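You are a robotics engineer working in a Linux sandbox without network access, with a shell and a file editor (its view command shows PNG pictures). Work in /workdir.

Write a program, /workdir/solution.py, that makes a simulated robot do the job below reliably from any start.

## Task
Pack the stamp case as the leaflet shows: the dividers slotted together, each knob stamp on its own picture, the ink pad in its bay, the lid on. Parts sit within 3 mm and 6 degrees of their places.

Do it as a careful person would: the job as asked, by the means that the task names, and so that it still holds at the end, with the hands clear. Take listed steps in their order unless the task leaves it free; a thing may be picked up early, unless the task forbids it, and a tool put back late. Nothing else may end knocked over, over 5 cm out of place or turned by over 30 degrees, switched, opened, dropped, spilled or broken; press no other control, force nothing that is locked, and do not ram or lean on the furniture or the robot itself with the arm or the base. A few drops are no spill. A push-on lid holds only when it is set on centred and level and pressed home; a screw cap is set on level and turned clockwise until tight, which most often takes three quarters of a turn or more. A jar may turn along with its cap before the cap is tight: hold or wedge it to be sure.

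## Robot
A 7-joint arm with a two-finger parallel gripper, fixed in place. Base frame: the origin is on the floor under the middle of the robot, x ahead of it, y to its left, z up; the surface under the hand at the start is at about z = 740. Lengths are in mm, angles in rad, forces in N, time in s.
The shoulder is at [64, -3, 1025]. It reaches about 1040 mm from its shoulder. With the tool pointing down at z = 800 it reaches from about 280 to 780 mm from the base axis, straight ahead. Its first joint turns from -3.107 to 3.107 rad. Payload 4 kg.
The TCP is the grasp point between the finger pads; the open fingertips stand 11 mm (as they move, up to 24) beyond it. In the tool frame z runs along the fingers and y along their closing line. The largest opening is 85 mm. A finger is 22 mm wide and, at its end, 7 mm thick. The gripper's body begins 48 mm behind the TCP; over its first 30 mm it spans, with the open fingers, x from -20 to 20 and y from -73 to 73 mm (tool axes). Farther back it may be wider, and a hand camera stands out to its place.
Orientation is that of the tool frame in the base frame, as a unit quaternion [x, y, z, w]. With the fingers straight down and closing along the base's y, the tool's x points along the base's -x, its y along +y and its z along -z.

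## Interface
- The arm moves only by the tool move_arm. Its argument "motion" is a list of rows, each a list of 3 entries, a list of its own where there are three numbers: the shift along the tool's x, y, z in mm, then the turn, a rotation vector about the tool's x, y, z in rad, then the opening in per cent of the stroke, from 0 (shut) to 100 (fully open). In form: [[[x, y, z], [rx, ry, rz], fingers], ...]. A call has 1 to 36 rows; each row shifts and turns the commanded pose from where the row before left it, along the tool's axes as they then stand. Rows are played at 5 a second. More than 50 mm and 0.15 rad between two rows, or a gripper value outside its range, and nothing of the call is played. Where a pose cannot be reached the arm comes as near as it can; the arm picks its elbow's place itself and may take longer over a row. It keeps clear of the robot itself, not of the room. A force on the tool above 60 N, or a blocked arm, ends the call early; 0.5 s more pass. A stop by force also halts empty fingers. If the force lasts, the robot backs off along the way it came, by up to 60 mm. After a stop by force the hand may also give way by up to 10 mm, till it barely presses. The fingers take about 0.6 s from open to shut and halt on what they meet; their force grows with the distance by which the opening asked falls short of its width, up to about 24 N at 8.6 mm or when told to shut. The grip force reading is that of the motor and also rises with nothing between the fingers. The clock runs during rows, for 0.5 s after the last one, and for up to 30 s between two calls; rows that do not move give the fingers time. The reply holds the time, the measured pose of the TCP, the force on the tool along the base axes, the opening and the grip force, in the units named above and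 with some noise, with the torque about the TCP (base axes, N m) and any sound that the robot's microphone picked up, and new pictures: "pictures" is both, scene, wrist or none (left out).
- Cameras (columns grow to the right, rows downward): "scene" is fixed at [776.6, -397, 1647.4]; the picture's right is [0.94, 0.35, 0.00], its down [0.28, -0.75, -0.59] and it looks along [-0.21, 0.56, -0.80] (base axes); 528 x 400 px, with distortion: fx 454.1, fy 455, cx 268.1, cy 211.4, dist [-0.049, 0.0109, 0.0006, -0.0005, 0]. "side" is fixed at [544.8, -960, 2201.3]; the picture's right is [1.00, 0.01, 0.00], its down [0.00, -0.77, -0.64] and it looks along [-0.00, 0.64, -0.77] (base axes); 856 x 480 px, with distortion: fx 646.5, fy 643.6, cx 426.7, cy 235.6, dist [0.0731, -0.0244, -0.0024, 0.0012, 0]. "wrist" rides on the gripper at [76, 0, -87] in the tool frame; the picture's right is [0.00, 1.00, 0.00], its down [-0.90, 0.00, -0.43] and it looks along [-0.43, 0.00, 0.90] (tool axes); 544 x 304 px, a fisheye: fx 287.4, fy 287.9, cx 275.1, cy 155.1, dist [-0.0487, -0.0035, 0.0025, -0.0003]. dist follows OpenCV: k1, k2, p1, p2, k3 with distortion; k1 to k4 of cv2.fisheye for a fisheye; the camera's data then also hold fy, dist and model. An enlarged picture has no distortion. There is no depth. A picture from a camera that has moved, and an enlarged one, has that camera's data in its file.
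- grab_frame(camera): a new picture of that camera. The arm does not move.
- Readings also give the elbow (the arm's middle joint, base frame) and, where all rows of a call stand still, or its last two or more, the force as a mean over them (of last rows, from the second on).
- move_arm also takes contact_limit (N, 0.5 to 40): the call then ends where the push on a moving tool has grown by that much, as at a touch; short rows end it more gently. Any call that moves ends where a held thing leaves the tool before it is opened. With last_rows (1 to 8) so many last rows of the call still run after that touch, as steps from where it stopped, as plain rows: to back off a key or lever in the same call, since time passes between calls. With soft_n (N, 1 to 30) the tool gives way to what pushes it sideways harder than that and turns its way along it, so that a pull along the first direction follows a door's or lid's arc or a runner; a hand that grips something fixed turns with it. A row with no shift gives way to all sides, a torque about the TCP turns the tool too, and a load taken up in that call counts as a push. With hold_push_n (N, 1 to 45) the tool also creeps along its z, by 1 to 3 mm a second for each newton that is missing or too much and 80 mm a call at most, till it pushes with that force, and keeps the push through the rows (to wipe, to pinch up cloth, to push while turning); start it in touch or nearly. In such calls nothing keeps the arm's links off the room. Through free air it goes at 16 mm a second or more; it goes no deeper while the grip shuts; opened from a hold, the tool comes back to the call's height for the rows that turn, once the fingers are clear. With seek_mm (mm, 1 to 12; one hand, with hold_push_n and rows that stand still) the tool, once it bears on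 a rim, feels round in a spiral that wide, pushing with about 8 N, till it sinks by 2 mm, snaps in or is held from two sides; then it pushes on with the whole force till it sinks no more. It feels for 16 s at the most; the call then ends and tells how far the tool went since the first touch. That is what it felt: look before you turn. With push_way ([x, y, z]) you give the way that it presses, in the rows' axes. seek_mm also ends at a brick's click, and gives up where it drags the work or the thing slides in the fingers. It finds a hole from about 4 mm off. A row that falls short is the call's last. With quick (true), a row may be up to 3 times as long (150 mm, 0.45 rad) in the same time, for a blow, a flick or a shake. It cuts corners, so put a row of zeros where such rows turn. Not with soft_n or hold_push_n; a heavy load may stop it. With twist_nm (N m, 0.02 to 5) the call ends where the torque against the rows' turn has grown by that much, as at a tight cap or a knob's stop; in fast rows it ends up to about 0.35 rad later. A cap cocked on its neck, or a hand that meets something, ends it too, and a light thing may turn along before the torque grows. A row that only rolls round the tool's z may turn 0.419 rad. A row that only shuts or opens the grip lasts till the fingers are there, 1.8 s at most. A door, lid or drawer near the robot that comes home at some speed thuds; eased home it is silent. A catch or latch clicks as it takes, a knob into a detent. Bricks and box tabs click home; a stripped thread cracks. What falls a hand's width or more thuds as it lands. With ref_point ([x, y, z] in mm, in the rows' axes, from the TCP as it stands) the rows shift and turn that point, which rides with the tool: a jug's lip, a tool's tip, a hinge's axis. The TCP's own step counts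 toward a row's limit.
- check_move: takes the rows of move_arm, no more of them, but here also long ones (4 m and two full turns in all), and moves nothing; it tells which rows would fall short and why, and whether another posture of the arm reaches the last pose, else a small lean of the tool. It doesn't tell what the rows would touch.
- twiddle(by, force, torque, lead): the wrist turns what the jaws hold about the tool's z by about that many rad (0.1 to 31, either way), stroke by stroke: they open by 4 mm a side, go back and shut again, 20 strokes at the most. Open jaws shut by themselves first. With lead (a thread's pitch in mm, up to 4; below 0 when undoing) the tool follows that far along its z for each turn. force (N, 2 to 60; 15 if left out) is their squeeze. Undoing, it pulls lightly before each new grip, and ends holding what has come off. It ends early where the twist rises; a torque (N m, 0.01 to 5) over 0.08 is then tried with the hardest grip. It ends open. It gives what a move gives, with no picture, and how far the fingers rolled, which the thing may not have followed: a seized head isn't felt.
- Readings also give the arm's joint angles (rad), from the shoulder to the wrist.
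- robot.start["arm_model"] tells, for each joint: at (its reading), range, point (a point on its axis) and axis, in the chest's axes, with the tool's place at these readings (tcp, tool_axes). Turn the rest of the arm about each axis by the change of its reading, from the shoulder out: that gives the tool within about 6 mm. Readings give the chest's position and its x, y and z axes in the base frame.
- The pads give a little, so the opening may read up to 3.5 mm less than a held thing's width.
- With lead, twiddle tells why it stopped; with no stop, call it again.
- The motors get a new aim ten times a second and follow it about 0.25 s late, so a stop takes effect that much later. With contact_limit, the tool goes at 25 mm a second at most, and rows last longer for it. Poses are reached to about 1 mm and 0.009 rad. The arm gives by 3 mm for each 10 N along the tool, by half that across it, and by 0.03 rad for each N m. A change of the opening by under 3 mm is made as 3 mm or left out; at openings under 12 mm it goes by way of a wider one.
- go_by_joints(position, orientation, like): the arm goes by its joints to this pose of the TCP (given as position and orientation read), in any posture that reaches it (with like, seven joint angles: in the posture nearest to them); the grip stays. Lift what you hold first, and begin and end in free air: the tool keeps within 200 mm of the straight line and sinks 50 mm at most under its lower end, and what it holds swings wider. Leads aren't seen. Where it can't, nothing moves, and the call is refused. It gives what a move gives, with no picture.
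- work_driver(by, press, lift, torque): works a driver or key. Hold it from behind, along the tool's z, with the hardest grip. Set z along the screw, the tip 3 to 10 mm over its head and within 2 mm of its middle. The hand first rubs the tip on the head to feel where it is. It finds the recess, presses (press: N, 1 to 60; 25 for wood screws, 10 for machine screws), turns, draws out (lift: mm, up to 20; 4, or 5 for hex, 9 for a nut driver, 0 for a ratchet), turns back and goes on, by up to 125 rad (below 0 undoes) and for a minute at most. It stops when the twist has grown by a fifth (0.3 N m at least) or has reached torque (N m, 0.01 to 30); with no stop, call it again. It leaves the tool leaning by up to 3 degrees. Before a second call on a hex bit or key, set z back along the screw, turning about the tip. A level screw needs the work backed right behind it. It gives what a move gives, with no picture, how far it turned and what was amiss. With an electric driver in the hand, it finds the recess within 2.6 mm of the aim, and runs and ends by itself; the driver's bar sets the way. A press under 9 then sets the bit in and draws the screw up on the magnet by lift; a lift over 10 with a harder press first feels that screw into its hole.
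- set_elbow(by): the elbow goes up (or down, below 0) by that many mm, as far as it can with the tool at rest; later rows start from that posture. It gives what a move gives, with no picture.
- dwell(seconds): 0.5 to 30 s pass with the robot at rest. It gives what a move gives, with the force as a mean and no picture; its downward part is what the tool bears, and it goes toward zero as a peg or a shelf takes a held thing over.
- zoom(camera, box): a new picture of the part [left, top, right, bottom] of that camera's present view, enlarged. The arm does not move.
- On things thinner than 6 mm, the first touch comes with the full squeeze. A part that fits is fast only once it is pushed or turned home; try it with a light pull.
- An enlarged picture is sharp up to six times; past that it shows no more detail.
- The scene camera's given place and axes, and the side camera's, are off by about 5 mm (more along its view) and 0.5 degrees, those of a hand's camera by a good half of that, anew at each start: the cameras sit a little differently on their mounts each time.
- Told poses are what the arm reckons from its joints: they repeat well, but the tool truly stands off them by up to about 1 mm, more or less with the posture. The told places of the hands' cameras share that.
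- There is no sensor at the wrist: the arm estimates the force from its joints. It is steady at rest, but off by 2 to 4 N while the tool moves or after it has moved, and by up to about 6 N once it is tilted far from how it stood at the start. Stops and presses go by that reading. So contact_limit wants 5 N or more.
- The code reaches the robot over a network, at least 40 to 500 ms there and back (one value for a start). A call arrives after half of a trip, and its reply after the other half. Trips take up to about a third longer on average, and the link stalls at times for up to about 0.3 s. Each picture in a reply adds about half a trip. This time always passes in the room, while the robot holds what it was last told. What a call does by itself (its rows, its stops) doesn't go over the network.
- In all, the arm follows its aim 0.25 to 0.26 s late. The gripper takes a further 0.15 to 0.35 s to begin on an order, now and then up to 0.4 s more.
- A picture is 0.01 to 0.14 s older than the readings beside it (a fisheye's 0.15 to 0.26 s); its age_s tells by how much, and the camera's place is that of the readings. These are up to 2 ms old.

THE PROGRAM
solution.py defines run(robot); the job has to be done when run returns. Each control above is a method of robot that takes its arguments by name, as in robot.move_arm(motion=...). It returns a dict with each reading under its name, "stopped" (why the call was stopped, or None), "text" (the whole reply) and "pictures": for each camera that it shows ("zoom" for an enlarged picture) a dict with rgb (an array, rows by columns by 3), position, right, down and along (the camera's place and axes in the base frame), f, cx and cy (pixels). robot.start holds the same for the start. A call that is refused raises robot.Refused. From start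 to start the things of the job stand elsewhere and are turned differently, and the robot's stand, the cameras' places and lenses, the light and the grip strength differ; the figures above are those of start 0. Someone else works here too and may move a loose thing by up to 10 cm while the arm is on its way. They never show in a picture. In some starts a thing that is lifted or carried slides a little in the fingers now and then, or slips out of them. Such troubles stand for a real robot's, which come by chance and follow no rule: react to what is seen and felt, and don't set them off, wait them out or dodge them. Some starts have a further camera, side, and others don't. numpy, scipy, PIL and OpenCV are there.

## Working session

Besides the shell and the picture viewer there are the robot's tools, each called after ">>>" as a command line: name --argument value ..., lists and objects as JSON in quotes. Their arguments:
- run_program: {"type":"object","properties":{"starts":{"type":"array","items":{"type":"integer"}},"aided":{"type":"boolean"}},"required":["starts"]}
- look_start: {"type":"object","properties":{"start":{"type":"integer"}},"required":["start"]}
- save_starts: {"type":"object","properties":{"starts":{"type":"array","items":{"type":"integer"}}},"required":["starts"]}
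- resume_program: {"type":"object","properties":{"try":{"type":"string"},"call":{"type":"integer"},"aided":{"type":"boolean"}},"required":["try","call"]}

Start 0 reads:
time: 0.0
position: [319.4, 352.7, 1033.2]
orientation: [0.0, 1.0, 0.001, 0.001]
contact_force: [0.0, 0.0, 0.0]
wrist_torque: [0.0, 0.0, 0.0]
grip_width: 85.3
gripper_force: 0.0
joint angles: [0.878, 0.326, -0.079, 1.506, 0.026, 1.309, 2.183]
elbow: [149.8, 100.1, 1424.0]
chest position: [0.1, -0.0, 1024.9]
chest axes: [[1.0, 0.0, 0.0], [0.0, 1.0, 0.0], [0.0, 0.0, 1.0]]
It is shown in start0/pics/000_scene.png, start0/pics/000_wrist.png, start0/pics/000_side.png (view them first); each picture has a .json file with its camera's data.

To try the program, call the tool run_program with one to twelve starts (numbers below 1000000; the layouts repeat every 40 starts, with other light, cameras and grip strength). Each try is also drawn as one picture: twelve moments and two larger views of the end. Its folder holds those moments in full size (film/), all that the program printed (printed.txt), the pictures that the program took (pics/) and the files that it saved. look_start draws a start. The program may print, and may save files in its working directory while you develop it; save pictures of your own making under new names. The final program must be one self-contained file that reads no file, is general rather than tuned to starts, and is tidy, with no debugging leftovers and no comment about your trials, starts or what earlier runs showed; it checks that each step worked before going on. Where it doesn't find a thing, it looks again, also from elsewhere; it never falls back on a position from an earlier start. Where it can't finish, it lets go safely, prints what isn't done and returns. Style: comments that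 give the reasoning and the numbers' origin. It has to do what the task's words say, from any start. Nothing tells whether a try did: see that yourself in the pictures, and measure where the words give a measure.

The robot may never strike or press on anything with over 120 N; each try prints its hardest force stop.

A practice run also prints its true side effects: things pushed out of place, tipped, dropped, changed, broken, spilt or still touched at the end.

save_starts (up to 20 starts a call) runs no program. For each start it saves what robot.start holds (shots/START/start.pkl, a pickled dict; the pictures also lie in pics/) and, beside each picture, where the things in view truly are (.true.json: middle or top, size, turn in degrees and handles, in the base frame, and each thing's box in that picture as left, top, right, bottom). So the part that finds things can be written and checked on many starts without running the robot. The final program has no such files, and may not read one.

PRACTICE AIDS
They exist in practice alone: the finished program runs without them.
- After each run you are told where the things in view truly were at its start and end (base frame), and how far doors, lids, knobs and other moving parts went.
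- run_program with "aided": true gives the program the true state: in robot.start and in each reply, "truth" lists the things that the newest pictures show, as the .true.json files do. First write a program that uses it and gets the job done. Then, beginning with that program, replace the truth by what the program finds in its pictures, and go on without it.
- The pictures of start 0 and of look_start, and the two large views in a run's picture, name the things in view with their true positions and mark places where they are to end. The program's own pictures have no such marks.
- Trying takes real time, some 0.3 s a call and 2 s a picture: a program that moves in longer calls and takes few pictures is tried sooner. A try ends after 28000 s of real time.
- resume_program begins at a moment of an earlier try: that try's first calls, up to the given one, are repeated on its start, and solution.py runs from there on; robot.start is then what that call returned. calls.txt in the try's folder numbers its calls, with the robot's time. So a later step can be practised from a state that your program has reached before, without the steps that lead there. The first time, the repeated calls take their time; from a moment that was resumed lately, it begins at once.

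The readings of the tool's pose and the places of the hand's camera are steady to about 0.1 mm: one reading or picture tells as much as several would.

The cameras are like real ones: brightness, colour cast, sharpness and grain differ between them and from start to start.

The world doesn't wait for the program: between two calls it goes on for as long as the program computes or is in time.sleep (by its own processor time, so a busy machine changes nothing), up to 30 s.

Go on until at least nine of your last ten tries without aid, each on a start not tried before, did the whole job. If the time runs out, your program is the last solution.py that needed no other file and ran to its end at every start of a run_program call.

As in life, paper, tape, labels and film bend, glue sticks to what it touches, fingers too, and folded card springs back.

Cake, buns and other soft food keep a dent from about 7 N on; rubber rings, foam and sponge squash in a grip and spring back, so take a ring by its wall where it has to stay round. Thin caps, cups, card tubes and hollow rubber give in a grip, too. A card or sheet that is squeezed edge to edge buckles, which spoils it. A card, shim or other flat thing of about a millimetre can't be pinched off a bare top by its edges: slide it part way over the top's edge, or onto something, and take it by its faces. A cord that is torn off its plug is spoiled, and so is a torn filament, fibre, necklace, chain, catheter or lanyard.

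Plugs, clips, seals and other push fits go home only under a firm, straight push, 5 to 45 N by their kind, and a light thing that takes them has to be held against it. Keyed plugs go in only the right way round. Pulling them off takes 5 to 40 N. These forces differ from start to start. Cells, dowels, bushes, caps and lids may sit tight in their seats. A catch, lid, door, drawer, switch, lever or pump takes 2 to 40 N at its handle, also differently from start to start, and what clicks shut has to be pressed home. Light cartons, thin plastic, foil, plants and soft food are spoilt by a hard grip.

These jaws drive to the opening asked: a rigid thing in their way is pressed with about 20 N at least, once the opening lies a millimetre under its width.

```bash
cd /workdir && ls -laR . | head -50 && cat start0/pics/*.json; nproc; free -g
```

```text
.:
total 16
drwxr-xr-x  4 agent agent 4096 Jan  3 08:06 .
drwxr-xr-x 22 root  root  4096 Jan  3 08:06 ..
drwxr-xr-x  2 agent agent 4096 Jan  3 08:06 pics
drwxr-xr-x  3 agent agent 4096 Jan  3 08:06 start0

./pics:
total 8
drwxr-xr-x 2 agent agent 4096 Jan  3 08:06 .
drwxr-xr-x 4 agent agent 4096 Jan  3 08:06 ..

./start0:
total 12
drwxr-xr-x 3 agent agent 4096 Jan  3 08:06 .
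drwxr-xr-x 4 agent agent 4096 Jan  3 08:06 ..
drwxr-xr-x 2 agent agent 4096 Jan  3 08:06 pics

./start0/pics:
total 1288
drwxr-xr-x 2 agent agent   4096 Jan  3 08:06 .
drwxr-xr-x 3 agent agent   4096 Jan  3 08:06 ..
-rw-r--r-- 1 agent agent    271 Jan  1  1970 000_scene.json
-rw-r--r-- 1 agent agent 349110 Jan  1  1970 000_scene.png
-rw-r--r-- 1 agent agent    272 Jan  1  1970 000_side.json
-rw-r--r-- 1 agent agent 660339 Jan  1  1970 000_side.png
-rw-r--r-- 1 agent agent    269 Jan  1  1970 000_wrist.json
-rw-r--r-- 1 agent agent 280472 Jan  1  1970 000_wrist.png
{"position": [776.6, -397.0, 1647.4], "right": [0.9373, 0.3484, 0.0], "down": [0.2803, -0.754, -0.594], "along": [-0.207, 0.5568, -0.8044], "f": 454.1, "cx": 268.1, "cy": 211.4, "fy": 455.0, "dist": [-0.049, 0.0109, 0.0006, -0.0005, 0], "model": "radial", "age_s": 0.094}{"position": [544.8, -960.0, 2201.3], "right": [1.0, 0.0051, 0.0], "down": [0.0039, -0.7653, -0.6437], "along": [-0.0033, 0.6437, -0.7653], "f": 646.5, "cx": 426.7, "cy": 235.6, "fy": 643.6, "dist": [0.0731, -0.0244, -0.0024, 0.0012, 0], "model": "radial", "age_s": 0.074}{"position": [243.3, 351.1, 1120.0], "right": [0.0004, 1.0, 0.0015], "down": [0.902, -0.0011, 0.4318], "along": [0.4318, 0.0011, -0.902], "f": 287.4, "cx": 275.1, "cy": 155.1, "fy": 287.9, "dist": [-0.0487, -0.0035, 0.0025, -0.0003], "model": "fisheye", "age_s": 0.235}2
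               total        used        free      shared  buff/cache   available
Mem:               3           0           3           0           0           3
Swap:              0           0           0
```

View /workdir/start0/pics/000_scene.png

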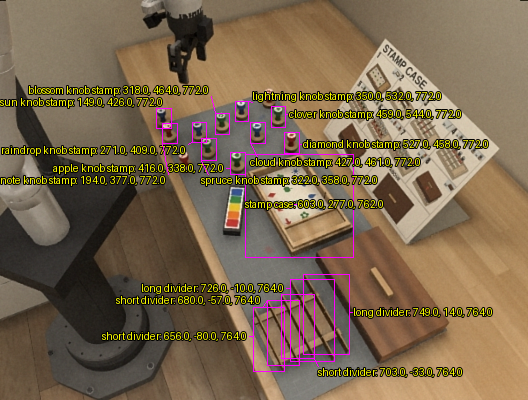

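View /workdir/start0/pics/000_wrist.png

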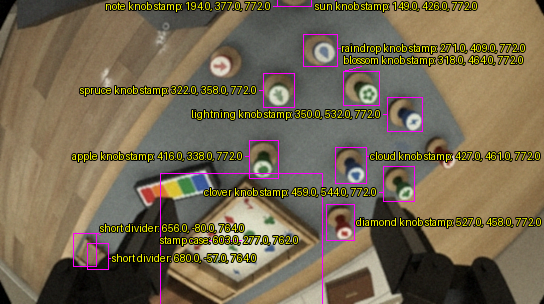

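View /workdir/start0/pics/000_side.png

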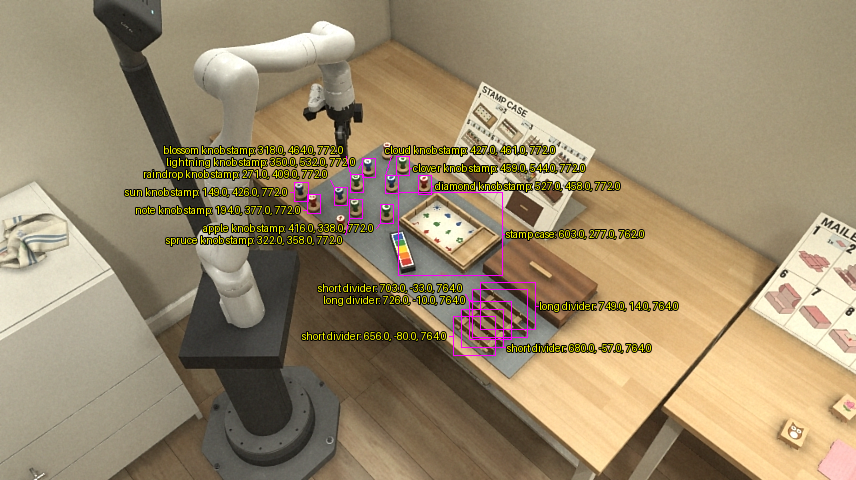

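>>> save_starts --starts '[0,1,2,3,4,5,6,7,8,9,10,11,12,13,14,15,16,17,18,19]'

```text
shots/0: start.pkl, pics/000_scene.true.json, pics/000_wrist.true.json, pics/000_side.true.json
shots/1: start.pkl, pics/000_scene.true.json, pics/000_wrist.true.json, pics/000_side.true.json
shots/2: start.pkl, pics/000_scene.true.json, pics/000_wrist.true.json, pics/000_side.true.json
shots/3: start.pkl, pics/000_scene.true.json, pics/000_wrist.true.json, pics/000_side.true.json
shots/4: start.pkl, pics/000_scene.true.json, pics/000_wrist.true.json, pics/000_side.true.json
shots/5: start.pkl, pics/000_scene.true.json, pics/000_wrist.true.json, pics/000_side.true.json
shots/6: start.pkl, pics/000_scene.true.json, pics/000_wrist.true.json, pics/000_side.true.json
shots/7: start.pkl, pics/000_scene.true.json, pics/000_wrist.true.json, pics/000_side.true.json
shots/8: start.pkl, pics/000_scene.true.json, pics/000_wrist.true.json, pics/000_side.true.json
shots/9: start.pkl, pics/000_scene.true.json, pics/000_wrist.true.json, pics/000_side.true.json
shots/10: start.pkl, pics/000_scene.true.json, pics/000_wrist.true.json, pics/000_side.true.json
shots/11: start.pkl, pics/000_scene.true.json, pics/000_wrist.true.json, pics/000_side.true.json
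shots/12: start.pkl, pics/000_scene.true.json, pics/000_wrist.true.json, pics/000_side.true.json
shots/13: start.pkl, pics/000_scene.true.json, pics/000_wrist.true.json, pics/000_side.true.json
shots/14: start.pkl, pics/000_scene.true.json, pics/000_wrist.true.json, pics/000_side.true.json
shots/15: start.pkl, pics/000_scene.true.json, pics/000_wrist.true.json, pics/000_side.true.json
shots/16: start.pkl, pics/000_scene.true.json, pics/000_wrist.true.json, pics/000_side.true.json
shots/17: start.pkl, pics/000_scene.true.json, pics/000_wrist.true.json, pics/000_side.true.json
shots/18: start.pkl, pics/000_scene.true.json, pics/000_wrist.true.json, pics/000_side.true.json
shots/19: start.pkl, pics/000_scene.true.json, pics/000_wrist.true.json, pics/000_side.true.json
```

```bash
cd /workdir && ls -R shots | head -40; cat shots/0/pics/*scene.true.json; python3 -c "import cv2,scipy,numpy,sys;print(cv2.__version__,scipy.__version__,numpy.__version__,sys.version)"; pip list 2>/dev/null
```

```text
shots:
0
1
10
11
12
13
14
15
16
17
18
19
2
3
4
5
6
7
8
9

shots/0:
pics
start.pkl

shots/0/pics:
000_scene.json
000_scene.png
000_scene.true.json
000_side.json
000_side.png
000_side.true.json
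000_wrist.json
000_wrist.png
000_wrist.true.json

shots/1:
pics
start.pkl
{"time_s": 0.0, "things": [{"name": "stamp case", "centre": [603.0, 277.0, 762.0], "size": [264.0, 164.0, 31.0], "yaw": -45.0, "tilt": 0, "foot_top_z": [747.0, 778.0], "box": [245, 154, 353, 257]}, {"name": "long divider", "centre": [726.0, -10.0, 764.0], "size": [186.0, 2.0, 26.0], "yaw": -45.0, "tilt": 0, "foot_top_z": [751.0, 777.0], "box": [290, 279, 334, 361]}, {"name": "long divider", "centre": [749.0, 14.0, 764.0], "size": [186.0, 2.0, 26.0], "yaw": -45.0, "tilt": 0, "foot_top_z": [751.0, 777.0], "box": [303, 274, 349, 354]}, {"name": "short divider", "centre": [656.0, -80.0, 764.0], "size": [140.0, 3.0, 26.0], "yaw": -45.0, "tilt": 0, "foot_top_z": [751.0, 777.0], "box": [253, 307, 284, 371]}, {"name": "short divider", "centre": [680.0, -57.0, 764.0], "size": [140.0, 3.0, 26.0], "yaw": -45.0, "tilt": 0, "foot_top_z": [751.0, 777.0], "box": [267, 300, 299, 365]}, {"name": "short divider", "centre": [703.0, -33.0, 764.0], "size": [140.0, 3.0, 26.0], "yaw": -45.0, "tilt": 0, "foot_top_z": [751.0, 777.0], "box": [281, 294, 314, 358]}, {"name": "sun knob stamp", "centre": [149.0, 426.0, 772.0], "size": [40.0, 40.0, 51.0], "yaw": -39.0, "tilt": 0, "foot_top_z": [747.0, 798.0], "box": [156, 108, 171, 128]}, {"name": "cloud knob stamp", "centre": [427.0, 461.0, 772.0], "size": [40.0, 40.0, 51.0], "yaw": 41.0, "tilt": 0, "foot_top_z": [747.0, 798.0], "box": [250, 122, 265, 143]}, {"name": "raindrop knob stamp", "centre": [271.0, 409.0, 772.0], "size": [40.0, 40.0, 51.0], "yaw": -61.0, "tilt": 0, "foot_top_z": [747.0, 798.0], "box": [192, 122, 206, 142]}, {"name": "lightning knob stamp", "centre": [350.0, 532.0, 772.0], "size": [40.0, 40.0, 51.0], "yaw": -143.0, "tilt": 0, "foot_top_z": [747.0, 798.0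], "box": [235, 101, 248, 121]}, {"name": "clover knob stamp", "centre": [459.0, 544.0, 772.0], "size": [40.0, 40.0, 51.0], "yaw": -48.0, "tilt": 0, "foot_top_z": [747.0, 798.0], "box": [271, 106, 285, 127]}, {"name": "apple knob stamp", "centre": [416.0, 338.0, 772.0], "size": [40.0, 40.0, 51.0], "yaw": 115.0, "tilt": 0, "foot_top_z": [747.0, 798.0], "box": [230, 152, 245, 174]}, {"name": "spruce knob stamp", "centre": [322.0, 358.0, 772.0], "size": [40.0, 40.0, 51.0], "yaw": -64.0, "tilt": 0, "foot_top_z": [747.0, 798.0], "box": [201, 138, 216, 160]}, {"name": "blossom knob stamp", "centre": [318.0, 464.0, 772.0], "size": [40.0, 40.0, 51.0], "yaw": 82.0, "tilt": 0, "foot_top_z": [747.0, 798.0], "box": [215, 113, 229, 134]}, {"name": "note knob stamp", "centre": [194.0, 377.0, 772.0], "size": [40.0, 40.0, 51.0], "yaw": 110.0, "tilt": 0, "foot_top_z": [747.0, 798.0], "box": [162, 123, 177, 143]}, {"name": "diamond knob stamp", "centre": [527.0, 458.0, 772.0], "size": [40.0, 40.0, 51.0], "yaw": -44.0, "tilt": 0, "foot_top_z": [747.0, 798.0], "box": [284, 132, 299, 153]}]}4.12.0 1.16.1 2.3.5 3.13.15 (main, Aug  5 2026, 12:25:43) [GCC 15.3.0]
```

>>> save_starts --starts '[20,21,22,23,24,25,26,27,28,29,30,31,32,33,34,35,36,37,38,39]'

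```text
shots/20: start.pkl, pics/000_scene.true.json, pics/000_wrist.true.json, pics/000_side.true.json
shots/21: start.pkl, pics/000_scene.true.json, pics/000_wrist.true.json, pics/000_side.true.json
shots/22: start.pkl, pics/000_scene.true.json, pics/000_wrist.true.json, pics/000_side.true.json
shots/23: start.pkl, pics/000_scene.true.json, pics/000_wrist.true.json, pics/000_side.true.json
shots/24: start.pkl, pics/000_scene.true.json, pics/000_wrist.true.json, pics/000_side.true.json
shots/25: start.pkl, pics/000_scene.true.json, pics/000_wrist.true.json, pics/000_side.true.json
shots/26: start.pkl, pics/000_scene.true.json, pics/000_wrist.true.json, pics/000_side.true.json
shots/27: start.pkl, pics/000_scene.true.json, pics/000_wrist.true.json, pics/000_side.true.json
shots/28: start.pkl, pics/000_scene.true.json, pics/000_wrist.true.json, pics/000_side.true.json
shots/29: start.pkl, pics/000_scene.true.json, pics/000_wrist.true.json, pics/000_side.true.json
shots/30: start.pkl, pics/000_scene.true.json, pics/000_wrist.true.json, pics/000_side.true.json
shots/31: start.pkl, pics/000_scene.true.json, pics/000_wrist.true.json, pics/000_side.true.json
shots/32: start.pkl, pics/000_scene.true.json, pics/000_wrist.true.json, pics/000_side.true.json
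shots/33: start.pkl, pics/000_scene.true.json, pics/000_wrist.true.json, pics/000_side.true.json
shots/34: start.pkl, pics/000_scene.true.json, pics/000_wrist.true.json, pics/000_side.true.json
shots/35: start.pkl, pics/000_scene.true.json, pics/000_wrist.true.json, pics/000_side.true.json
shots/36: start.pkl, pics/000_scene.true.json, pics/000_wrist.true.json, pics/000_side.true.json
shots/37: start.pkl, pics/000_scene.true.json, pics/000_wrist.true.json, pics/000_side.true.json
shots/38: start.pkl, pics/000_scene.true.json, pics/000_wrist.true.json, pics/000_side.true.json
shots/39: start.pkl, pics/000_scene.true.json, pics/000_wrist.true.json, pics/000_side.true.json
```

```bash
cd /workdir && cat > /tmp/a.py <<'E'
import pickle,json,glob,numpy as np
s=pickle.load(open('shots/0/start.pkl','rb'))
for k,v in s.items():
    if k!='pictures': print(k,v)
for k,v in s['pictures'].items(): print(k,{a:(b if a!='rgb' else b.shape) for a,b in v.items()})
for i in range(40):
    T={}
    for f in sorted(glob.glob(f'shots/{i}/pics/*.true.json')):
        for t in json.load(open(f))['things']:
            T[(t['name'],tuple(t['centre']))]=t
    s=pickle.load(open(f'shots/{i}/start.pkl','rb'))
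    print('==',i,list(s['pictures']),s['position'],s['orientation'],len(T))
    if i<4:
      for t in T.values(): print('  ',{k:v for k,v in t.items() if k!='box'})
    else:
      for t in T.values():
        if 'knob' not in t['name'] and 'short' not in t['name']: print('  ',t['name'],t['centre'],t['size'],t['yaw'])
E
python3 /tmp/a.py
```

```text
stopped None
text time: 0.0
position: [319.4, 352.7, 1033.2]
orientation: [0.0, 1.0, 0.001, 0.001]
contact_force: [0.0, 0.0, 0.0]
wrist_torque: [0.0, 0.0, 0.0]
grip_width: 85.3
gripper_force: 0.0
joint angles: [0.878, 0.326, -0.079, 1.506, 0.026, 1.309, 2.183]
elbow: [149.8, 100.1, 1424.0]
chest position: [0.1, -0.0, 1024.9]
chest axes: [[1.0, 0.0, 0.0], [0.0, 1.0, 0.0], [0.0, 0.0, 1.0]]
time 0.0
position [319.4, 352.7, 1033.2]
orientation [0.0, 1.0, 0.001, 0.001]
contact_force [0.0, 0.0, 0.0]
wrist_torque [0.0, 0.0, 0.0]
grip_width 85.3
gripper_force 0.0
joint angles [0.878, 0.326, -0.079, 1.506, 0.026, 1.309, 2.183]
elbow [149.8, 100.1, 1424.0]
chest position [0.1, -0.0, 1024.9]
chest axes [[1.0, 0.0, 0.0], [0.0, 1.0, 0.0], [0.0, 0.0, 1.0]]
arm_model {'at': [0.87773, 0.32568, -0.07784, 1.50604, 0.02601, 1.30952, 2.18358], 'range': [[-3.05433, 3.05433], [-2.19911, 2.19911], [-3.05433, 3.05433], [0.03491, 2.53073], [-3.05433, 3.05433], [-2.04204, 2.04204], [-3.05433, 3.05433]], 'point': [[60.0, 0.0, -128.4], [64.1, -3.4, 0.0], [112.1, 44.3, 199.3], [149.9, 99.8, 398.8], [260.5, 268.3, 345.4], [319.3, 352.1, 318.1], [319.3, 352.4, 150.7]], 'axis': [[0.0, 0.0, 1.0], [-0.7693, 0.6389, 0.0], [-0.2045, -0.2462, -0.9474], [-0.814, 0.5803, 0.0249], [-0.5558, -0.7906, 0.2571], [-0.8181, 0.575, -0.0002], [-0.0009, -0.001, 1.0]], 'slides': [False, False, False, False, False, False, False], 'tcp': [319.4, 352.5, 8.6], 'tool_axes': [[-1.0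, -0.0001, -0.0009], [-0.0001, 1.0, 0.001], [0.0009, 0.001, -1.0]]}
scene {'position': array([ 776.6, -397. , 1647.4]), 'right': array([0.9373, 0.3484, 0.    ]), 'down': array([ 0.2803, -0.754 , -0.594 ]), 'along': array([-0.207 ,  0.5568, -0.8044]), 'f': 454.1, 'cx': 268.1, 'cy': 211.4, 'fy': 455.0, 'dist': array([-0.049 ,  0.0109,  0.0006, -0.0005,  0.    ]), 'model': 'radial', 'age_s': 0.094, 'rgb': (400, 528, 3)}
wrist {'position': array([ 243.3,  351.1, 1120. ]), 'right': array([4.0e-04, 1.0e+00, 1.5e-03]), 'down': array([ 0.902 , -0.0011,  0.4318]), 'along': array([ 0.4318,  0.0011, -0.902 ]), 'f': 287.4, 'cx': 275.1, 'cy': 155.1, 'fy': 287.9, 'dist': array([-0.0487, -0.0035,  0.0025, -0.0003]), 'model': 'fisheye', 'age_s': 0.235, 'rgb': (304, 544, 3)}
side {'position': array([ 544.8, -960. , 2201.3]), 'right': array([1.    , 0.0051, 0.    ]), 'down': array([ 0.0039, -0.7653, -0.6437]), 'along': array([-0.0033,  0.6437, -0.7653]), 'f': 646.5, 'cx': 426.7, 'cy': 235.6, 'fy': 643.6, 'dist': array([ 0.0731, -0.0244, -0.0024,  0.0012,  0.    ]), 'model': 'radial', 'age_s': 0.074, 'rgb': (480, 856, 3)}
== 0 ['scene', 'wrist', 'side'] [319.4, 352.7, 1033.2] [0.0, 1.0, 0.001, 0.001] 16
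   {'name': 'stamp case', 'centre': [603.0, 277.0, 762.0], 'size': [264.0, 164.0, 31.0], 'yaw': -45.0, 'tilt': 0, 'foot_top_z': [747.0, 778.0]}
   {'name': 'long divider', 'centre': [726.0, -10.0, 764.0], 'size': [186.0, 2.0, 26.0], 'yaw': -45.0, 'tilt': 0, 'foot_top_z': [751.0, 777.0]}
   {'name': 'long divider', 'centre': [749.0, 14.0, 764.0], 'size': [186.0, 2.0, 26.0], 'yaw': -45.0, 'tilt': 0, 'foot_top_z': [751.0, 777.0]}
   {'name': 'short divider', 'centre': [656.0, -80.0, 764.0], 'size': [140.0, 3.0, 26.0], 'yaw': -45.0, 'tilt': 0, 'foot_top_z': [751.0, 777.0]}
   {'name': 'short divider', 'centre': [680.0, -57.0, 764.0], 'size': [140.0, 3.0, 26.0], 'yaw': -45.0, 'tilt': 0, 'foot_top_z': [751.0, 777.0]}
   {'name': 'short divider', 'centre': [703.0, -33.0, 764.0], 'size': [140.0, 3.0, 26.0], 'yaw': -45.0, 'tilt': 0, 'foot_top_z': [751.0, 777.0]}
   {'name': 'sun knob stamp', 'centre': [149.0, 426.0, 772.0], 'size': [40.0, 40.0, 51.0], 'yaw': -39.0, 'tilt': 0, 'foot_top_z': [747.0, 798.0]}
   {'name': 'cloud knob stamp', 'centre': [427.0, 461.0, 772.0], 'size': [40.0, 40.0, 51.0], 'yaw': 41.0, 'tilt': 0, 'foot_top_z': [747.0, 798.0]}
   {'name': 'raindrop knob stamp', 'centre': [271.0, 409.0, 772.0], 'size': [40.0, 40.0, 51.0], 'yaw': -61.0, 'tilt': 0, 'foot_top_z': [747.0, 798.0]}
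   {'name': 'lightning knob stamp', 'centre': [350.0, 532.0, 772.0], 'size': [40.0, 40.0, 51.0], 'yaw': -143.0, 'tilt': 0, 'foot_top_z': [747.0, 798.0]}
   {'name': 'clover knob stamp', 'centre': [459.0, 544.0, 772.0], 'size': [40.0, 40.0, 51.0], 'yaw': -48.0, 'tilt': 0, 'foot_top_z': [747.0, 798.0]}
   {'name': 'apple knob stamp', 'centre': [416.0, 338.0, 772.0], 'size': [40.0, 40.0, 51.0], 'yaw': 115.0, 'tilt': 0, 'foot_top_z': [747.0, 798.0]}
   {'name': 'spruce knob stamp', 'centre': [322.0, 358.0, 772.0], 'size': [40.0, 40.0, 51.0], 'yaw': -64.0, 'tilt': 0, 'foot_top_z': [747.0, 798.0]}
   {'name': 'blossom knob stamp', 'centre': [318.0, 464.0, 772.0], 'size': [40.0, 40.0, 51.0], 'yaw': 82.0, 'tilt': 0, 'foot_top_z': [747.0, 798.0]}
   {'name': 'note knob stamp', 'centre': [194.0, 377.0, 772.0], 'size': [40.0, 40.0, 51.0], 'yaw': 110.0, 'tilt': 0, 'foot_top_z': [747.0, 798.0]}
   {'name': 'diamond knob stamp', 'centre': [527.0, 458.0, 772.0], 'size': [40.0, 40.0, 51.0], 'yaw': -44.0, 'tilt': 0, 'foot_top_z': [747.0, 798.0]}
== 1 ['scene', 'wrist', 'side'] [406.1, 243.1, 1100.6] [-0.001, 1.0, 0.001, 0.0] 16
   {'name': 'stamp case', 'centre': [506.0, 266.0, 762.0], 'size': [264.0, 164.0, 31.0], 'yaw': -45.0, 'tilt': 0, 'foot_top_z': [747.0, 778.0]}
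   {'name': 'long divider', 'centre': [621.0, 20.0, 764.0], 'size': [186.0, 2.0, 26.0], 'yaw': -45.0, 'tilt': 0, 'foot_top_z': [751.0, 777.0]}
   {'name': 'long divider', 'centre': [644.0, 43.0, 764.0], 'size': [186.0, 2.0, 26.0], 'yaw': -45.0, 'tilt': 0, 'foot_top_z': [751.0, 777.0]}
   {'name': 'short divider', 'centre': [551.0, -50.0, 764.0], 'size': [140.0, 3.0, 26.0], 'yaw': -45.0, 'tilt': 0, 'foot_top_z': [751.0, 777.0]}
   {'name': 'short divider', 'centre': [574.0, -27.0, 764.0], 'size': [140.0, 3.0, 26.0], 'yaw': -45.0, 'tilt': 0, 'foot_top_z': [751.0, 777.0]}
   {'name': 'short divider', 'centre': [598.0, -4.0, 764.0], 'size': [140.0, 3.0, 26.0], 'yaw': -45.0, 'tilt': 0, 'foot_top_z': [751.0, 777.0]}
   {'name': 'sun knob stamp', 'centre': [169.0, 323.0, 772.0], 'size': [40.0, 40.0, 51.0], 'yaw': -133.0, 'tilt': 0, 'foot_top_z': [747.0, 798.0]}
   {'name': 'cloud knob stamp', 'centre': [209.0, 393.0, 772.0], 'size': [40.0, 40.0, 51.0], 'yaw': -150.0, 'tilt': 0, 'foot_top_z': [747.0, 798.0]}
   {'name': 'raindrop knob stamp', 'centre': [168.0, 441.0, 772.0], 'size': [40.0, 40.0, 51.0], 'yaw': -61.0, 'tilt': 0, 'foot_top_z': [747.0, 798.0]}
   {'name': 'lightning knob stamp', 'centre': [298.0, 623.0, 772.0], 'size': [40.0, 40.0, 51.0], 'yaw': 149.0, 'tilt': 0, 'foot_top_z': [747.0, 798.0]}
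   {'name': 'clover knob stamp', 'centre': [326.0, 510.0, 772.0], 'size': [40.0, 40.0, 51.0], 'yaw': -169.0, 'tilt': 0, 'foot_top_z': [747.0, 798.0]}
   {'name': 'apple knob stamp', 'centre': [308.0, 327.0, 772.0], 'size': [40.0, 40.0, 51.0], 'yaw': 41.0, 'tilt': 0, 'foot_top_z': [747.0, 798.0]}
   {'name': 'spruce knob stamp', 'centre': [240.0, 536.0, 772.0], 'size': [40.0, 40.0, 51.0], 'yaw': -63.0, 'tilt': 0, 'foot_top_z': [747.0, 798.0]}
   {'name': 'blossom knob stamp', 'centre': [405.0, 547.0, 772.0], 'size': [40.0, 40.0, 51.0], 'yaw': 117.0, 'tilt': 0, 'foot_top_z': [747.0, 798.0]}
   {'name': 'note knob stamp', 'centre': [149.0, 541.0, 772.0], 'size': [40.0, 40.0, 51.0], 'yaw': -46.0, 'tilt': 0, 'foot_top_z': [747.0, 798.0]}
   {'name': 'diamond knob stamp', 'centre': [273.0, 458.0, 772.0], 'size': [40.0, 40.0, 51.0], 'yaw': -34.0, 'tilt': 0, 'foot_top_z': [747.0, 798.0]}
== 2 ['scene', 'wrist', 'side'] [517.9, 161.7, 1010.9] [0.0, 1.0, 0.0, 0.0] 16
   {'name': 'stamp case', 'centre': [533.0, 341.0, 762.0], 'size': [264.0, 164.0, 31.0], 'yaw': -45.0, 'tilt': 0, 'foot_top_z': [747.0, 778.0]}
   {'name': 'long divider', 'centre': [653.0, 53.0, 764.0], 'size': [186.0, 2.0, 26.0], 'yaw': -45.0, 'tilt': 0, 'foot_top_z': [751.0, 777.0]}
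   {'name': 'long divider', 'centre': [677.0, 76.0, 764.0], 'size': [186.0, 2.0, 26.0], 'yaw': -45.0, 'tilt': 0, 'foot_top_z': [751.0, 777.0]}
   {'name': 'short divider', 'centre': [583.0, -17.0, 764.0], 'size': [140.0, 3.0, 26.0], 'yaw': -45.0, 'tilt': 0, 'foot_top_z': [751.0, 777.0]}
   {'name': 'short divider', 'centre': [606.0, 6.0, 764.0], 'size': [140.0, 3.0, 26.0], 'yaw': -45.0, 'tilt': 0, 'foot_top_z': [751.0, 777.0]}
   {'name': 'short divider', 'centre': [630.0, 29.0, 764.0], 'size': [140.0, 3.0, 26.0], 'yaw': -45.0, 'tilt': 0, 'foot_top_z': [751.0, 777.0]}
   {'name': 'sun knob stamp', 'centre': [157.0, 544.0, 772.0], 'size': [40.0, 40.0, 51.0], 'yaw': 75.0, 'tilt': 0, 'foot_top_z': [747.0, 798.0]}
   {'name': 'cloud knob stamp', 'centre': [279.0, 393.0, 772.0], 'size': [40.0, 40.0, 51.0], 'yaw': 48.0, 'tilt': 0, 'foot_top_z': [747.0, 798.0]}
   {'name': 'raindrop knob stamp', 'centre': [223.0, 442.0, 772.0], 'size': [40.0, 40.0, 51.0], 'yaw': 32.0, 'tilt': 0, 'foot_top_z': [747.0, 798.0]}
   {'name': 'lightning knob stamp', 'centre': [307.0, 478.0, 772.0], 'size': [40.0, 40.0, 51.0], 'yaw': -63.0, 'tilt': 0, 'foot_top_z': [747.0, 798.0]}
   {'name': 'clover knob stamp', 'centre': [435.0, 594.0, 772.0], 'size': [40.0, 40.0, 51.0], 'yaw': 69.0, 'tilt': 0, 'foot_top_z': [747.0, 798.0]}
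   {'name': 'apple knob stamp', 'centre': [355.0, 659.0, 772.0], 'size': [40.0, 40.0, 51.0], 'yaw': -9.0, 'tilt': 0, 'foot_top_z': [747.0, 798.0]}
   {'name': 'spruce knob stamp', 'centre': [355.0, 409.0, 772.0], 'size': [40.0, 40.0, 51.0], 'yaw': -134.0, 'tilt': 0, 'foot_top_z': [747.0, 798.0]}
   {'name': 'blossom knob stamp', 'centre': [388.0, 546.0, 772.0], 'size': [40.0, 40.0, 51.0], 'yaw': -139.0, 'tilt': 0, 'foot_top_z': [747.0, 798.0]}
   {'name': 'note knob stamp', 'centre': [249.0, 684.0, 770.0], 'size': [40.0, 40.0, 51.0], 'yaw': -58.0, 'tilt': 16, 'foot_top_z': [738.0, 801.0]}
   {'name': 'diamond knob stamp', 'centre': [256.0, 529.0, 772.0], 'size': [40.0, 40.0, 51.0], 'yaw': -40.0, 'tilt': 0, 'foot_top_z': [747.0, 798.0]}
== 3 ['scene', 'wrist', 'side'] [358.7, 287.5, 998.3] [0.0, 1.0, 0.0, 0.0] 16
   {'name': 'stamp case', 'centre': [631.0, 237.0, 762.0], 'size': [264.0, 164.0, 31.0], 'yaw': -45.0, 'tilt': 0, 'foot_top_z': [747.0, 778.0]}
   {'name': 'long divider', 'centre': [751.0, -52.0, 764.0], 'size': [186.0, 2.0, 26.0], 'yaw': -45.0, 'tilt': 0, 'foot_top_z': [751.0, 777.0]}
   {'name': 'long divider', 'centre': [775.0, -29.0, 764.0], 'size': [186.0, 2.0, 26.0], 'yaw': -45.0, 'tilt': 0, 'foot_top_z': [751.0, 777.0]}
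   {'name': 'short divider', 'centre': [681.0, -122.0, 764.0], 'size': [140.0, 3.0, 26.0], 'yaw': -45.0, 'tilt': 0, 'foot_top_z': [751.0, 777.0]}
   {'name': 'short divider', 'centre': [704.0, -99.0, 764.0], 'size': [140.0, 3.0, 26.0], 'yaw': -45.0, 'tilt': 0, 'foot_top_z': [751.0, 777.0]}
   {'name': 'short divider', 'centre': [728.0, -75.0, 764.0], 'size': [140.0, 3.0, 26.0], 'yaw': -45.0, 'tilt': 0, 'foot_top_z': [751.0, 777.0]}
   {'name': 'sun knob stamp', 'centre': [275.0, 510.0, 769.0], 'size': [40.0, 40.0, 51.0], 'yaw': -55.0, 'tilt': 15, 'foot_top_z': [739.0, 800.0]}
   {'name': 'cloud knob stamp', 'centre': [366.0, 322.0, 772.0], 'size': [40.0, 40.0, 51.0], 'yaw': -130.0, 'tilt': 0, 'foot_top_z': [747.0, 798.0]}
   {'name': 'raindrop knob stamp', 'centre': [272.0, 399.0, 772.0], 'size': [40.0, 40.0, 51.0], 'yaw': 135.0, 'tilt': 0, 'foot_top_z': [747.0, 798.0]}
   {'name': 'lightning knob stamp', 'centre': [524.0, 484.0, 772.0], 'size': [40.0, 40.0, 51.0], 'yaw': -129.0, 'tilt': 0, 'foot_top_z': [747.0, 798.0]}
   {'name': 'clover knob stamp', 'centre': [463.0, 535.0, 772.0], 'size': [40.0, 40.0, 51.0], 'yaw': 17.0, 'tilt': 0, 'foot_top_z': [747.0, 798.0]}
   {'name': 'apple knob stamp', 'centre': [456.0, 322.0, 772.0], 'size': [40.0, 40.0, 51.0], 'yaw': -36.0, 'tilt': 0, 'foot_top_z': [747.0, 798.0]}
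   {'name': 'spruce knob stamp', 'centre': [447.0, 423.0, 772.0], 'size': [40.0, 40.0, 51.0], 'yaw': -111.0, 'tilt': 0, 'foot_top_z': [747.0, 798.0]}
   {'name': 'blossom knob stamp', 'centre': [400.0, 260.0, 772.0], 'size': [40.0, 40.0, 51.0], 'yaw': -55.0, 'tilt': 0, 'foot_top_z': [747.0, 798.0]}
   {'name': 'note knob stamp', 'centre': [346.0, 579.0, 769.0], 'size': [40.0, 40.0, 51.0], 'yaw': 145.0, 'tilt': 15, 'foot_top_z': [739.0, 800.0]}
   {'name': 'diamond knob stamp', 'centre': [364.0, 411.0, 772.0], 'size': [40.0, 40.0, 51.0], 'yaw': 163.0, 'tilt': 0, 'foot_top_z': [747.0, 798.0]}
== 4 ['scene', 'wrist', 'side'] [532.7, -111.5, 1013.6] [0.001, 1.0, 0.001, 0.001] 16
   stamp case [605.0, 343.0, 762.0] [264.0, 164.0, 31.0] -45.0
   long divider [727.0, 55.0, 764.0] [186.0, 2.0, 26.0] -45.0
   long divider [750.0, 78.0, 764.0] [186.0, 2.0, 26.0] -45.0
== 5 ['scene', 'wrist', 'side'] [522.1, -151.3, 1033.9] [0.0, 1.0, 0.0, 0.0] 16
   stamp case [673.0, -170.0, 762.0] [264.0, 164.0, 31.0] -89.0
   long divider [561.0, -462.0, 764.0] [186.0, 2.0, 26.0] -89.0
   long divider [594.0, -462.0, 764.0] [186.0, 2.0, 26.0] -89.0
== 6 ['scene', 'wrist', 'side'] [184.8, 402.0, 1091.1] [0.0, 1.0, 0.001, 0.0] 16
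   stamp case [587.0, 357.0, 762.0] [264.0, 164.0, 31.0] -45.0
   long divider [709.0, 69.0, 764.0] [186.0, 2.0, 26.0] -45.0
   long divider [732.0, 92.0, 764.0] [186.0, 2.0, 26.0] -45.0
== 7 ['scene', 'wrist', 'side'] [354.5, 293.1, 1094.8] [0.001, 1.0, 0.001, 0.0] 16
   stamp case [614.0, 325.0, 762.0] [264.0, 164.0, 31.0] 127.0
   long divider [656.0, 55.0, 764.0] [186.0, 2.0, 26.0] -45.0
   long divider [680.0, 78.0, 764.0] [186.0, 2.0, 26.0] -45.0
== 8 ['scene', 'wrist', 'side'] [343.2, 268.4, 1061.2] [0.001, 1.0, 0.0, 0.0] 16
   stamp case [462.0, 415.0, 762.0] [264.0, 164.0, 31.0] -46.0
   long divider [578.0, 124.0, 764.0] [186.0, 2.0, 26.0] -46.0
   long divider [602.0, 147.0, 764.0] [186.0, 2.0, 26.0] -46.0
== 9 ['scene', 'wrist', 'side'] [318.0, 332.1, 1049.0] [0.0, 1.0, -0.001, 0.0] 16
   stamp case [605.0, 272.0, 762.0] [264.0, 164.0, 31.0] -45.0
   long divider [727.0, -16.0, 764.0] [186.0, 2.0, 26.0] -45.0
   long divider [750.0, 8.0, 764.0] [186.0, 2.0, 26.0] -45.0
== 10 ['scene', 'wrist', 'side'] [479.4, -9.0, 1021.2] [-0.001, 1.0, 0.0, -0.001] 16
   stamp case [579.0, 367.0, 762.0] [264.0, 164.0, 31.0] -44.0
   long divider [704.0, 81.0, 764.0] [186.0, 2.0, 26.0] -44.0
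   long divider [727.0, 104.0, 764.0] [186.0, 2.0, 26.0] -44.0
== 11 ['scene', 'wrist', 'side'] [213.0, 439.0, 1007.0] [0.0, 1.0, 0.0, 0.0] 16
   stamp case [605.0, 272.0, 762.0] [264.0, 164.0, 31.0] -45.0
   long divider [727.0, -16.0, 764.0] [186.0, 2.0, 26.0] -45.0
   long divider [750.0, 8.0, 764.0] [186.0, 2.0, 26.0] -45.0
== 12 ['scene', 'wrist', 'side'] [234.3, 396.0, 991.1] [0.0, 1.0, 0.002, 0.002] 16
   stamp case [616.0, 371.0, 762.0] [264.0, 164.0, 31.0] 123.0
   long divider [692.0, 91.0, 764.0] [186.0, 2.0, 26.0] -45.0
   long divider [715.0, 114.0, 764.0] [186.0, 2.0, 26.0] -45.0
== 13 ['scene', 'wrist', 'side'] [149.9, 344.9, 1097.8] [0.0, 1.0, 0.0, 0.0] 16
   stamp case [605.0, 272.0, 762.0] [264.0, 164.0, 31.0] -45.0
   long divider [727.0, -16.0, 764.0] [186.0, 2.0, 26.0] -45.0
   long divider [750.0, 8.0, 764.0] [186.0, 2.0, 26.0] -45.0
== 14 ['scene', 'wrist', 'side'] [415.8, 139.4, 1047.8] [0.0, 1.0, 0.002, -0.001] 16
   stamp case [631.0, 319.0, 762.0] [264.0, 164.0, 31.0] -45.0
   long divider [755.0, 32.0, 764.0] [186.0, 2.0, 26.0] -45.0
   long divider [778.0, 55.0, 764.0] [186.0, 2.0, 26.0] -45.0
== 15 ['scene', 'wrist', 'side'] [223.1, 401.9, 991.7] [0.0, 1.0, 0.0, 0.0] 16
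   stamp case [618.0, 333.0, 762.0] [264.0, 164.0, 31.0] -45.0
   long divider [740.0, 45.0, 764.0] [186.0, 2.0, 26.0] -45.0
   long divider [764.0, 68.0, 764.0] [186.0, 2.0, 26.0] -45.0
== 16 ['scene', 'wrist', 'side'] [507.6, 281.0, 992.0] [0.0, 1.0, 0.0, 0.0] 16
   stamp case [639.0, 374.0, 762.0] [264.0, 164.0, 31.0] -45.0
   long divider [761.0, 86.0, 764.0] [186.0, 2.0, 26.0] -45.0
   long divider [784.0, 110.0, 764.0] [186.0, 2.0, 26.0] -45.0
== 17 ['scene', 'wrist', 'side'] [497.8, 218.3, 992.5] [0.0, 1.0, 0.0, 0.001] 16
   stamp case [534.0, 343.0, 762.0] [264.0, 164.0, 31.0] -45.0
   long divider [656.0, 55.0, 764.0] [186.0, 2.0, 26.0] -45.0
   long divider [680.0, 78.0, 764.0] [186.0, 2.0, 26.0] -45.0
== 18 ['scene', 'wrist', 'side'] [442.5, 125.8, 1069.9] [0.0, 1.0, 0.0, 0.0] 16
   stamp case [671.0, -187.0, 762.0] [264.0, 164.0, 31.0] -90.0
   long divider [554.0, -477.0, 764.0] [186.0, 2.0, 26.0] -90.0
   long divider [587.0, -477.0, 764.0] [186.0, 2.0, 26.0] -90.0
== 19 ['scene', 'wrist', 'side'] [423.8, 319.4, 1068.4] [0.0, 1.0, 0.001, 0.0] 16
   stamp case [622.0, 271.0, 762.0] [264.0, 164.0, 31.0] 44.0
   long divider [727.0, -16.0, 764.0] [186.0, 2.0, 26.0] -45.0
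   long divider [750.0, 8.0, 764.0] [186.0, 2.0, 26.0] -45.0
== 20 ['scene', 'wrist', 'side'] [390.9, 193.8, 1084.9] [-0.001, 1.0, 0.0, -0.002] 16
   stamp case [578.0, 233.0, 762.0] [264.0, 164.0, 31.0] -45.0
   long divider [702.0, -54.0, 764.0] [186.0, 2.0, 26.0] -45.0
   long divider [726.0, -30.0, 764.0] [186.0, 2.0, 26.0] -45.0
== 21 ['scene', 'wrist', 'side'] [414.9, 182.1, 1024.1] [0.001, 1.0, 0.001, 0.0] 16
   stamp case [605.0, 272.0, 762.0] [264.0, 164.0, 31.0] -45.0
   long divider [727.0, -16.0, 764.0] [186.0, 2.0, 26.0] -45.0
   long divider [750.0, 8.0, 764.0] [186.0, 2.0, 26.0] -45.0
== 22 ['scene', 'wrist', 'side'] [170.5, 405.9, 997.3] [0.001, 1.0, 0.0, 0.0] 16
   stamp case [574.0, 304.0, 762.0] [264.0, 164.0, 31.0] -45.0
   long divider [697.0, 17.0, 764.0] [186.0, 2.0, 26.0] -45.0
   long divider [720.0, 40.0, 764.0] [186.0, 2.0, 26.0] -45.0
== 23 ['scene', 'wrist', 'side'] [366.0, 278.5, 1038.3] [0.001, 1.0, 0.0, 0.0] 16
   stamp case [569.0, 308.0, 762.0] [264.0, 164.0, 31.0] -45.0
   long divider [692.0, 20.0, 764.0] [186.0, 2.0, 26.0] -45.0
   long divider [715.0, 43.0, 764.0] [186.0, 2.0, 26.0] -45.0
== 24 ['scene', 'wrist', 'side'] [382.4, 343.5, 1002.2] [0.0, 1.0, 0.0, 0.0] 16
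   stamp case [558.0, 318.0, 762.0] [264.0, 164.0, 31.0] -44.0
   long divider [685.0, 32.0, 764.0] [186.0, 2.0, 26.0] -44.0
   long divider [708.0, 56.0, 764.0] [186.0, 2.0, 26.0] -44.0
== 25 ['scene', 'wrist', 'side'] [428.8, -45.8, 1097.8] [-0.001, 1.0, 0.0, 0.001] 16
   stamp case [542.0, 342.0, 762.0] [264.0, 164.0, 31.0] -45.0
   long divider [663.0, 53.0, 764.0] [186.0, 2.0, 26.0] -45.0
   long divider [686.0, 76.0, 764.0] [186.0, 2.0, 26.0] -45.0
== 26 ['scene', 'wrist', 'side'] [527.4, -27.1, 1026.0] [-0.001, 1.0, 0.0, 0.0] 16
   stamp case [558.0, 330.0, 762.0] [264.0, 164.0, 31.0] -45.0
   long divider [679.0, 42.0, 764.0] [186.0, 2.0, 26.0] -45.0
   long divider [702.0, 65.0, 764.0] [186.0, 2.0, 26.0] -45.0
== 27 ['scene', 'wrist', 'side'] [459.7, 13.4, 1032.7] [0.0, 1.0, 0.0, 0.0] 16
   stamp case [499.0, 378.0, 762.0] [264.0, 164.0, 31.0] -45.0
   long divider [621.0, 91.0, 764.0] [186.0, 2.0, 26.0] -45.0
   long divider [644.0, 114.0, 764.0] [186.0, 2.0, 26.0] -45.0
== 28 ['scene', 'wrist', 'side'] [474.9, -71.4, 1085.1] [0.0, 1.0, 0.0, 0.0] 16
   stamp case [554.0, 328.0, 762.0] [264.0, 164.0, 31.0] -44.0
   long divider [679.0, 41.0, 764.0] [186.0, 2.0, 26.0] -44.0
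   long divider [702.0, 65.0, 764.0] [186.0, 2.0, 26.0] -44.0
== 29 ['scene', 'wrist', 'side'] [532.9, -41.0, 1002.2] [0.0, 1.0, 0.0, 0.0] 16
   stamp case [569.0, 308.0, 762.0] [264.0, 164.0, 31.0] -45.0
   long divider [692.0, 20.0, 764.0] [186.0, 2.0, 26.0] -45.0
   long divider [715.0, 43.0, 764.0] [186.0, 2.0, 26.0] -45.0
== 30 ['scene', 'wrist', 'side'] [458.9, -13.1, 1029.3] [-0.001, 1.0, 0.0, 0.0] 16
   stamp case [493.0, 380.0, 762.0] [264.0, 164.0, 31.0] -45.0
   long divider [615.0, 92.0, 764.0] [186.0, 2.0, 26.0] -45.0
   long divider [638.0, 115.0, 764.0] [186.0, 2.0, 26.0] -45.0
== 31 ['scene', 'wrist', 'side'] [443.5, 103.4, 1099.1] [-0.001, 1.0, 0.0, -0.001] 16
   stamp case [569.0, 308.0, 762.0] [264.0, 164.0, 31.0] -45.0
   long divider [692.0, 20.0, 764.0] [186.0, 2.0, 26.0] -45.0
   long divider [715.0, 43.0, 764.0] [186.0, 2.0, 26.0] -45.0
== 32 ['scene', 'wrist', 'side'] [423.0, 109.4, 1039.1] [0.0, 1.0, 0.0, 0.0] 16
   stamp case [610.0, 199.0, 762.0] [264.0, 164.0, 31.0] -46.0
   long divider [724.0, -92.0, 764.0] [186.0, 2.0, 26.0] -46.0
   long divider [748.0, -69.0, 764.0] [186.0, 2.0, 26.0] -46.0
== 33 ['scene', 'wrist', 'side'] [455.7, 60.4, 1084.7] [0.0, 1.0, 0.0, 0.0] 16
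   stamp case [614.0, 268.0, 762.0] [264.0, 164.0, 31.0] -44.0
   long divider [739.0, -19.0, 764.0] [186.0, 2.0, 26.0] -44.0
   long divider [762.0, 5.0, 764.0] [186.0, 2.0, 26.0] -44.0
== 34 ['scene', 'wrist', 'side'] [279.0, 365.2, 1082.6] [0.0, 1.0, 0.0, 0.0] 16
   stamp case [556.0, 324.0, 762.0] [264.0, 164.0, 31.0] -45.0
   long divider [676.0, 36.0, 764.0] [186.0, 2.0, 26.0] -45.0
   long divider [699.0, 59.0, 764.0] [186.0, 2.0, 26.0] -45.0
== 35 ['scene', 'wrist', 'side'] [320.6, 329.0, 1047.9] [-0.002, 1.0, 0.0, 0.0] 16
   stamp case [575.0, 306.0, 762.0] [264.0, 164.0, 31.0] -44.0
   long divider [703.0, 20.0, 764.0] [186.0, 2.0, 26.0] -44.0
   long divider [726.0, 44.0, 764.0] [186.0, 2.0, 26.0] -44.0
== 36 ['scene', 'wrist', 'side'] [542.9, -21.6, 1016.3] [-0.001, 1.0, 0.0, 0.0] 16
   stamp case [605.0, 272.0, 762.0] [264.0, 164.0, 31.0] -45.0
   long divider [727.0, -16.0, 764.0] [186.0, 2.0, 26.0] -45.0
   long divider [750.0, 8.0, 764.0] [186.0, 2.0, 26.0] -45.0
== 37 ['scene', 'wrist', 'side'] [74.4, 453.5, 1014.6] [0.0, 1.0, 0.0, 0.0] 16
   stamp case [630.0, 380.0, 762.0] [264.0, 164.0, 31.0] -45.0
   long divider [750.0, 91.0, 764.0] [186.0, 2.0, 26.0] -45.0
   long divider [774.0, 114.0, 764.0] [186.0, 2.0, 26.0] -45.0
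== 38 ['scene', 'wrist', 'side'] [179.8, 421.5, 1056.7] [0.0, 1.0, -0.001, 0.0] 16
   stamp case [463.0, 343.0, 762.0] [264.0, 164.0, 31.0] -45.0
   long divider [585.0, 55.0, 764.0] [186.0, 2.0, 26.0] -45.0
   long divider [609.0, 78.0, 764.0] [186.0, 2.0, 26.0] -45.0
== 39 ['scene', 'wrist', 'side'] [472.3, -40.8, 1052.5] [0.001, 1.0, 0.0, 0.001] 16
   stamp case [567.0, 302.0, 762.0] [264.0, 164.0, 31.0] -45.0
   long divider [689.0, 15.0, 764.0] [186.0, 2.0, 26.0] -45.0
   long divider [713.0, 38.0, 764.0] [186.0, 2.0, 26.0] -45.0
```

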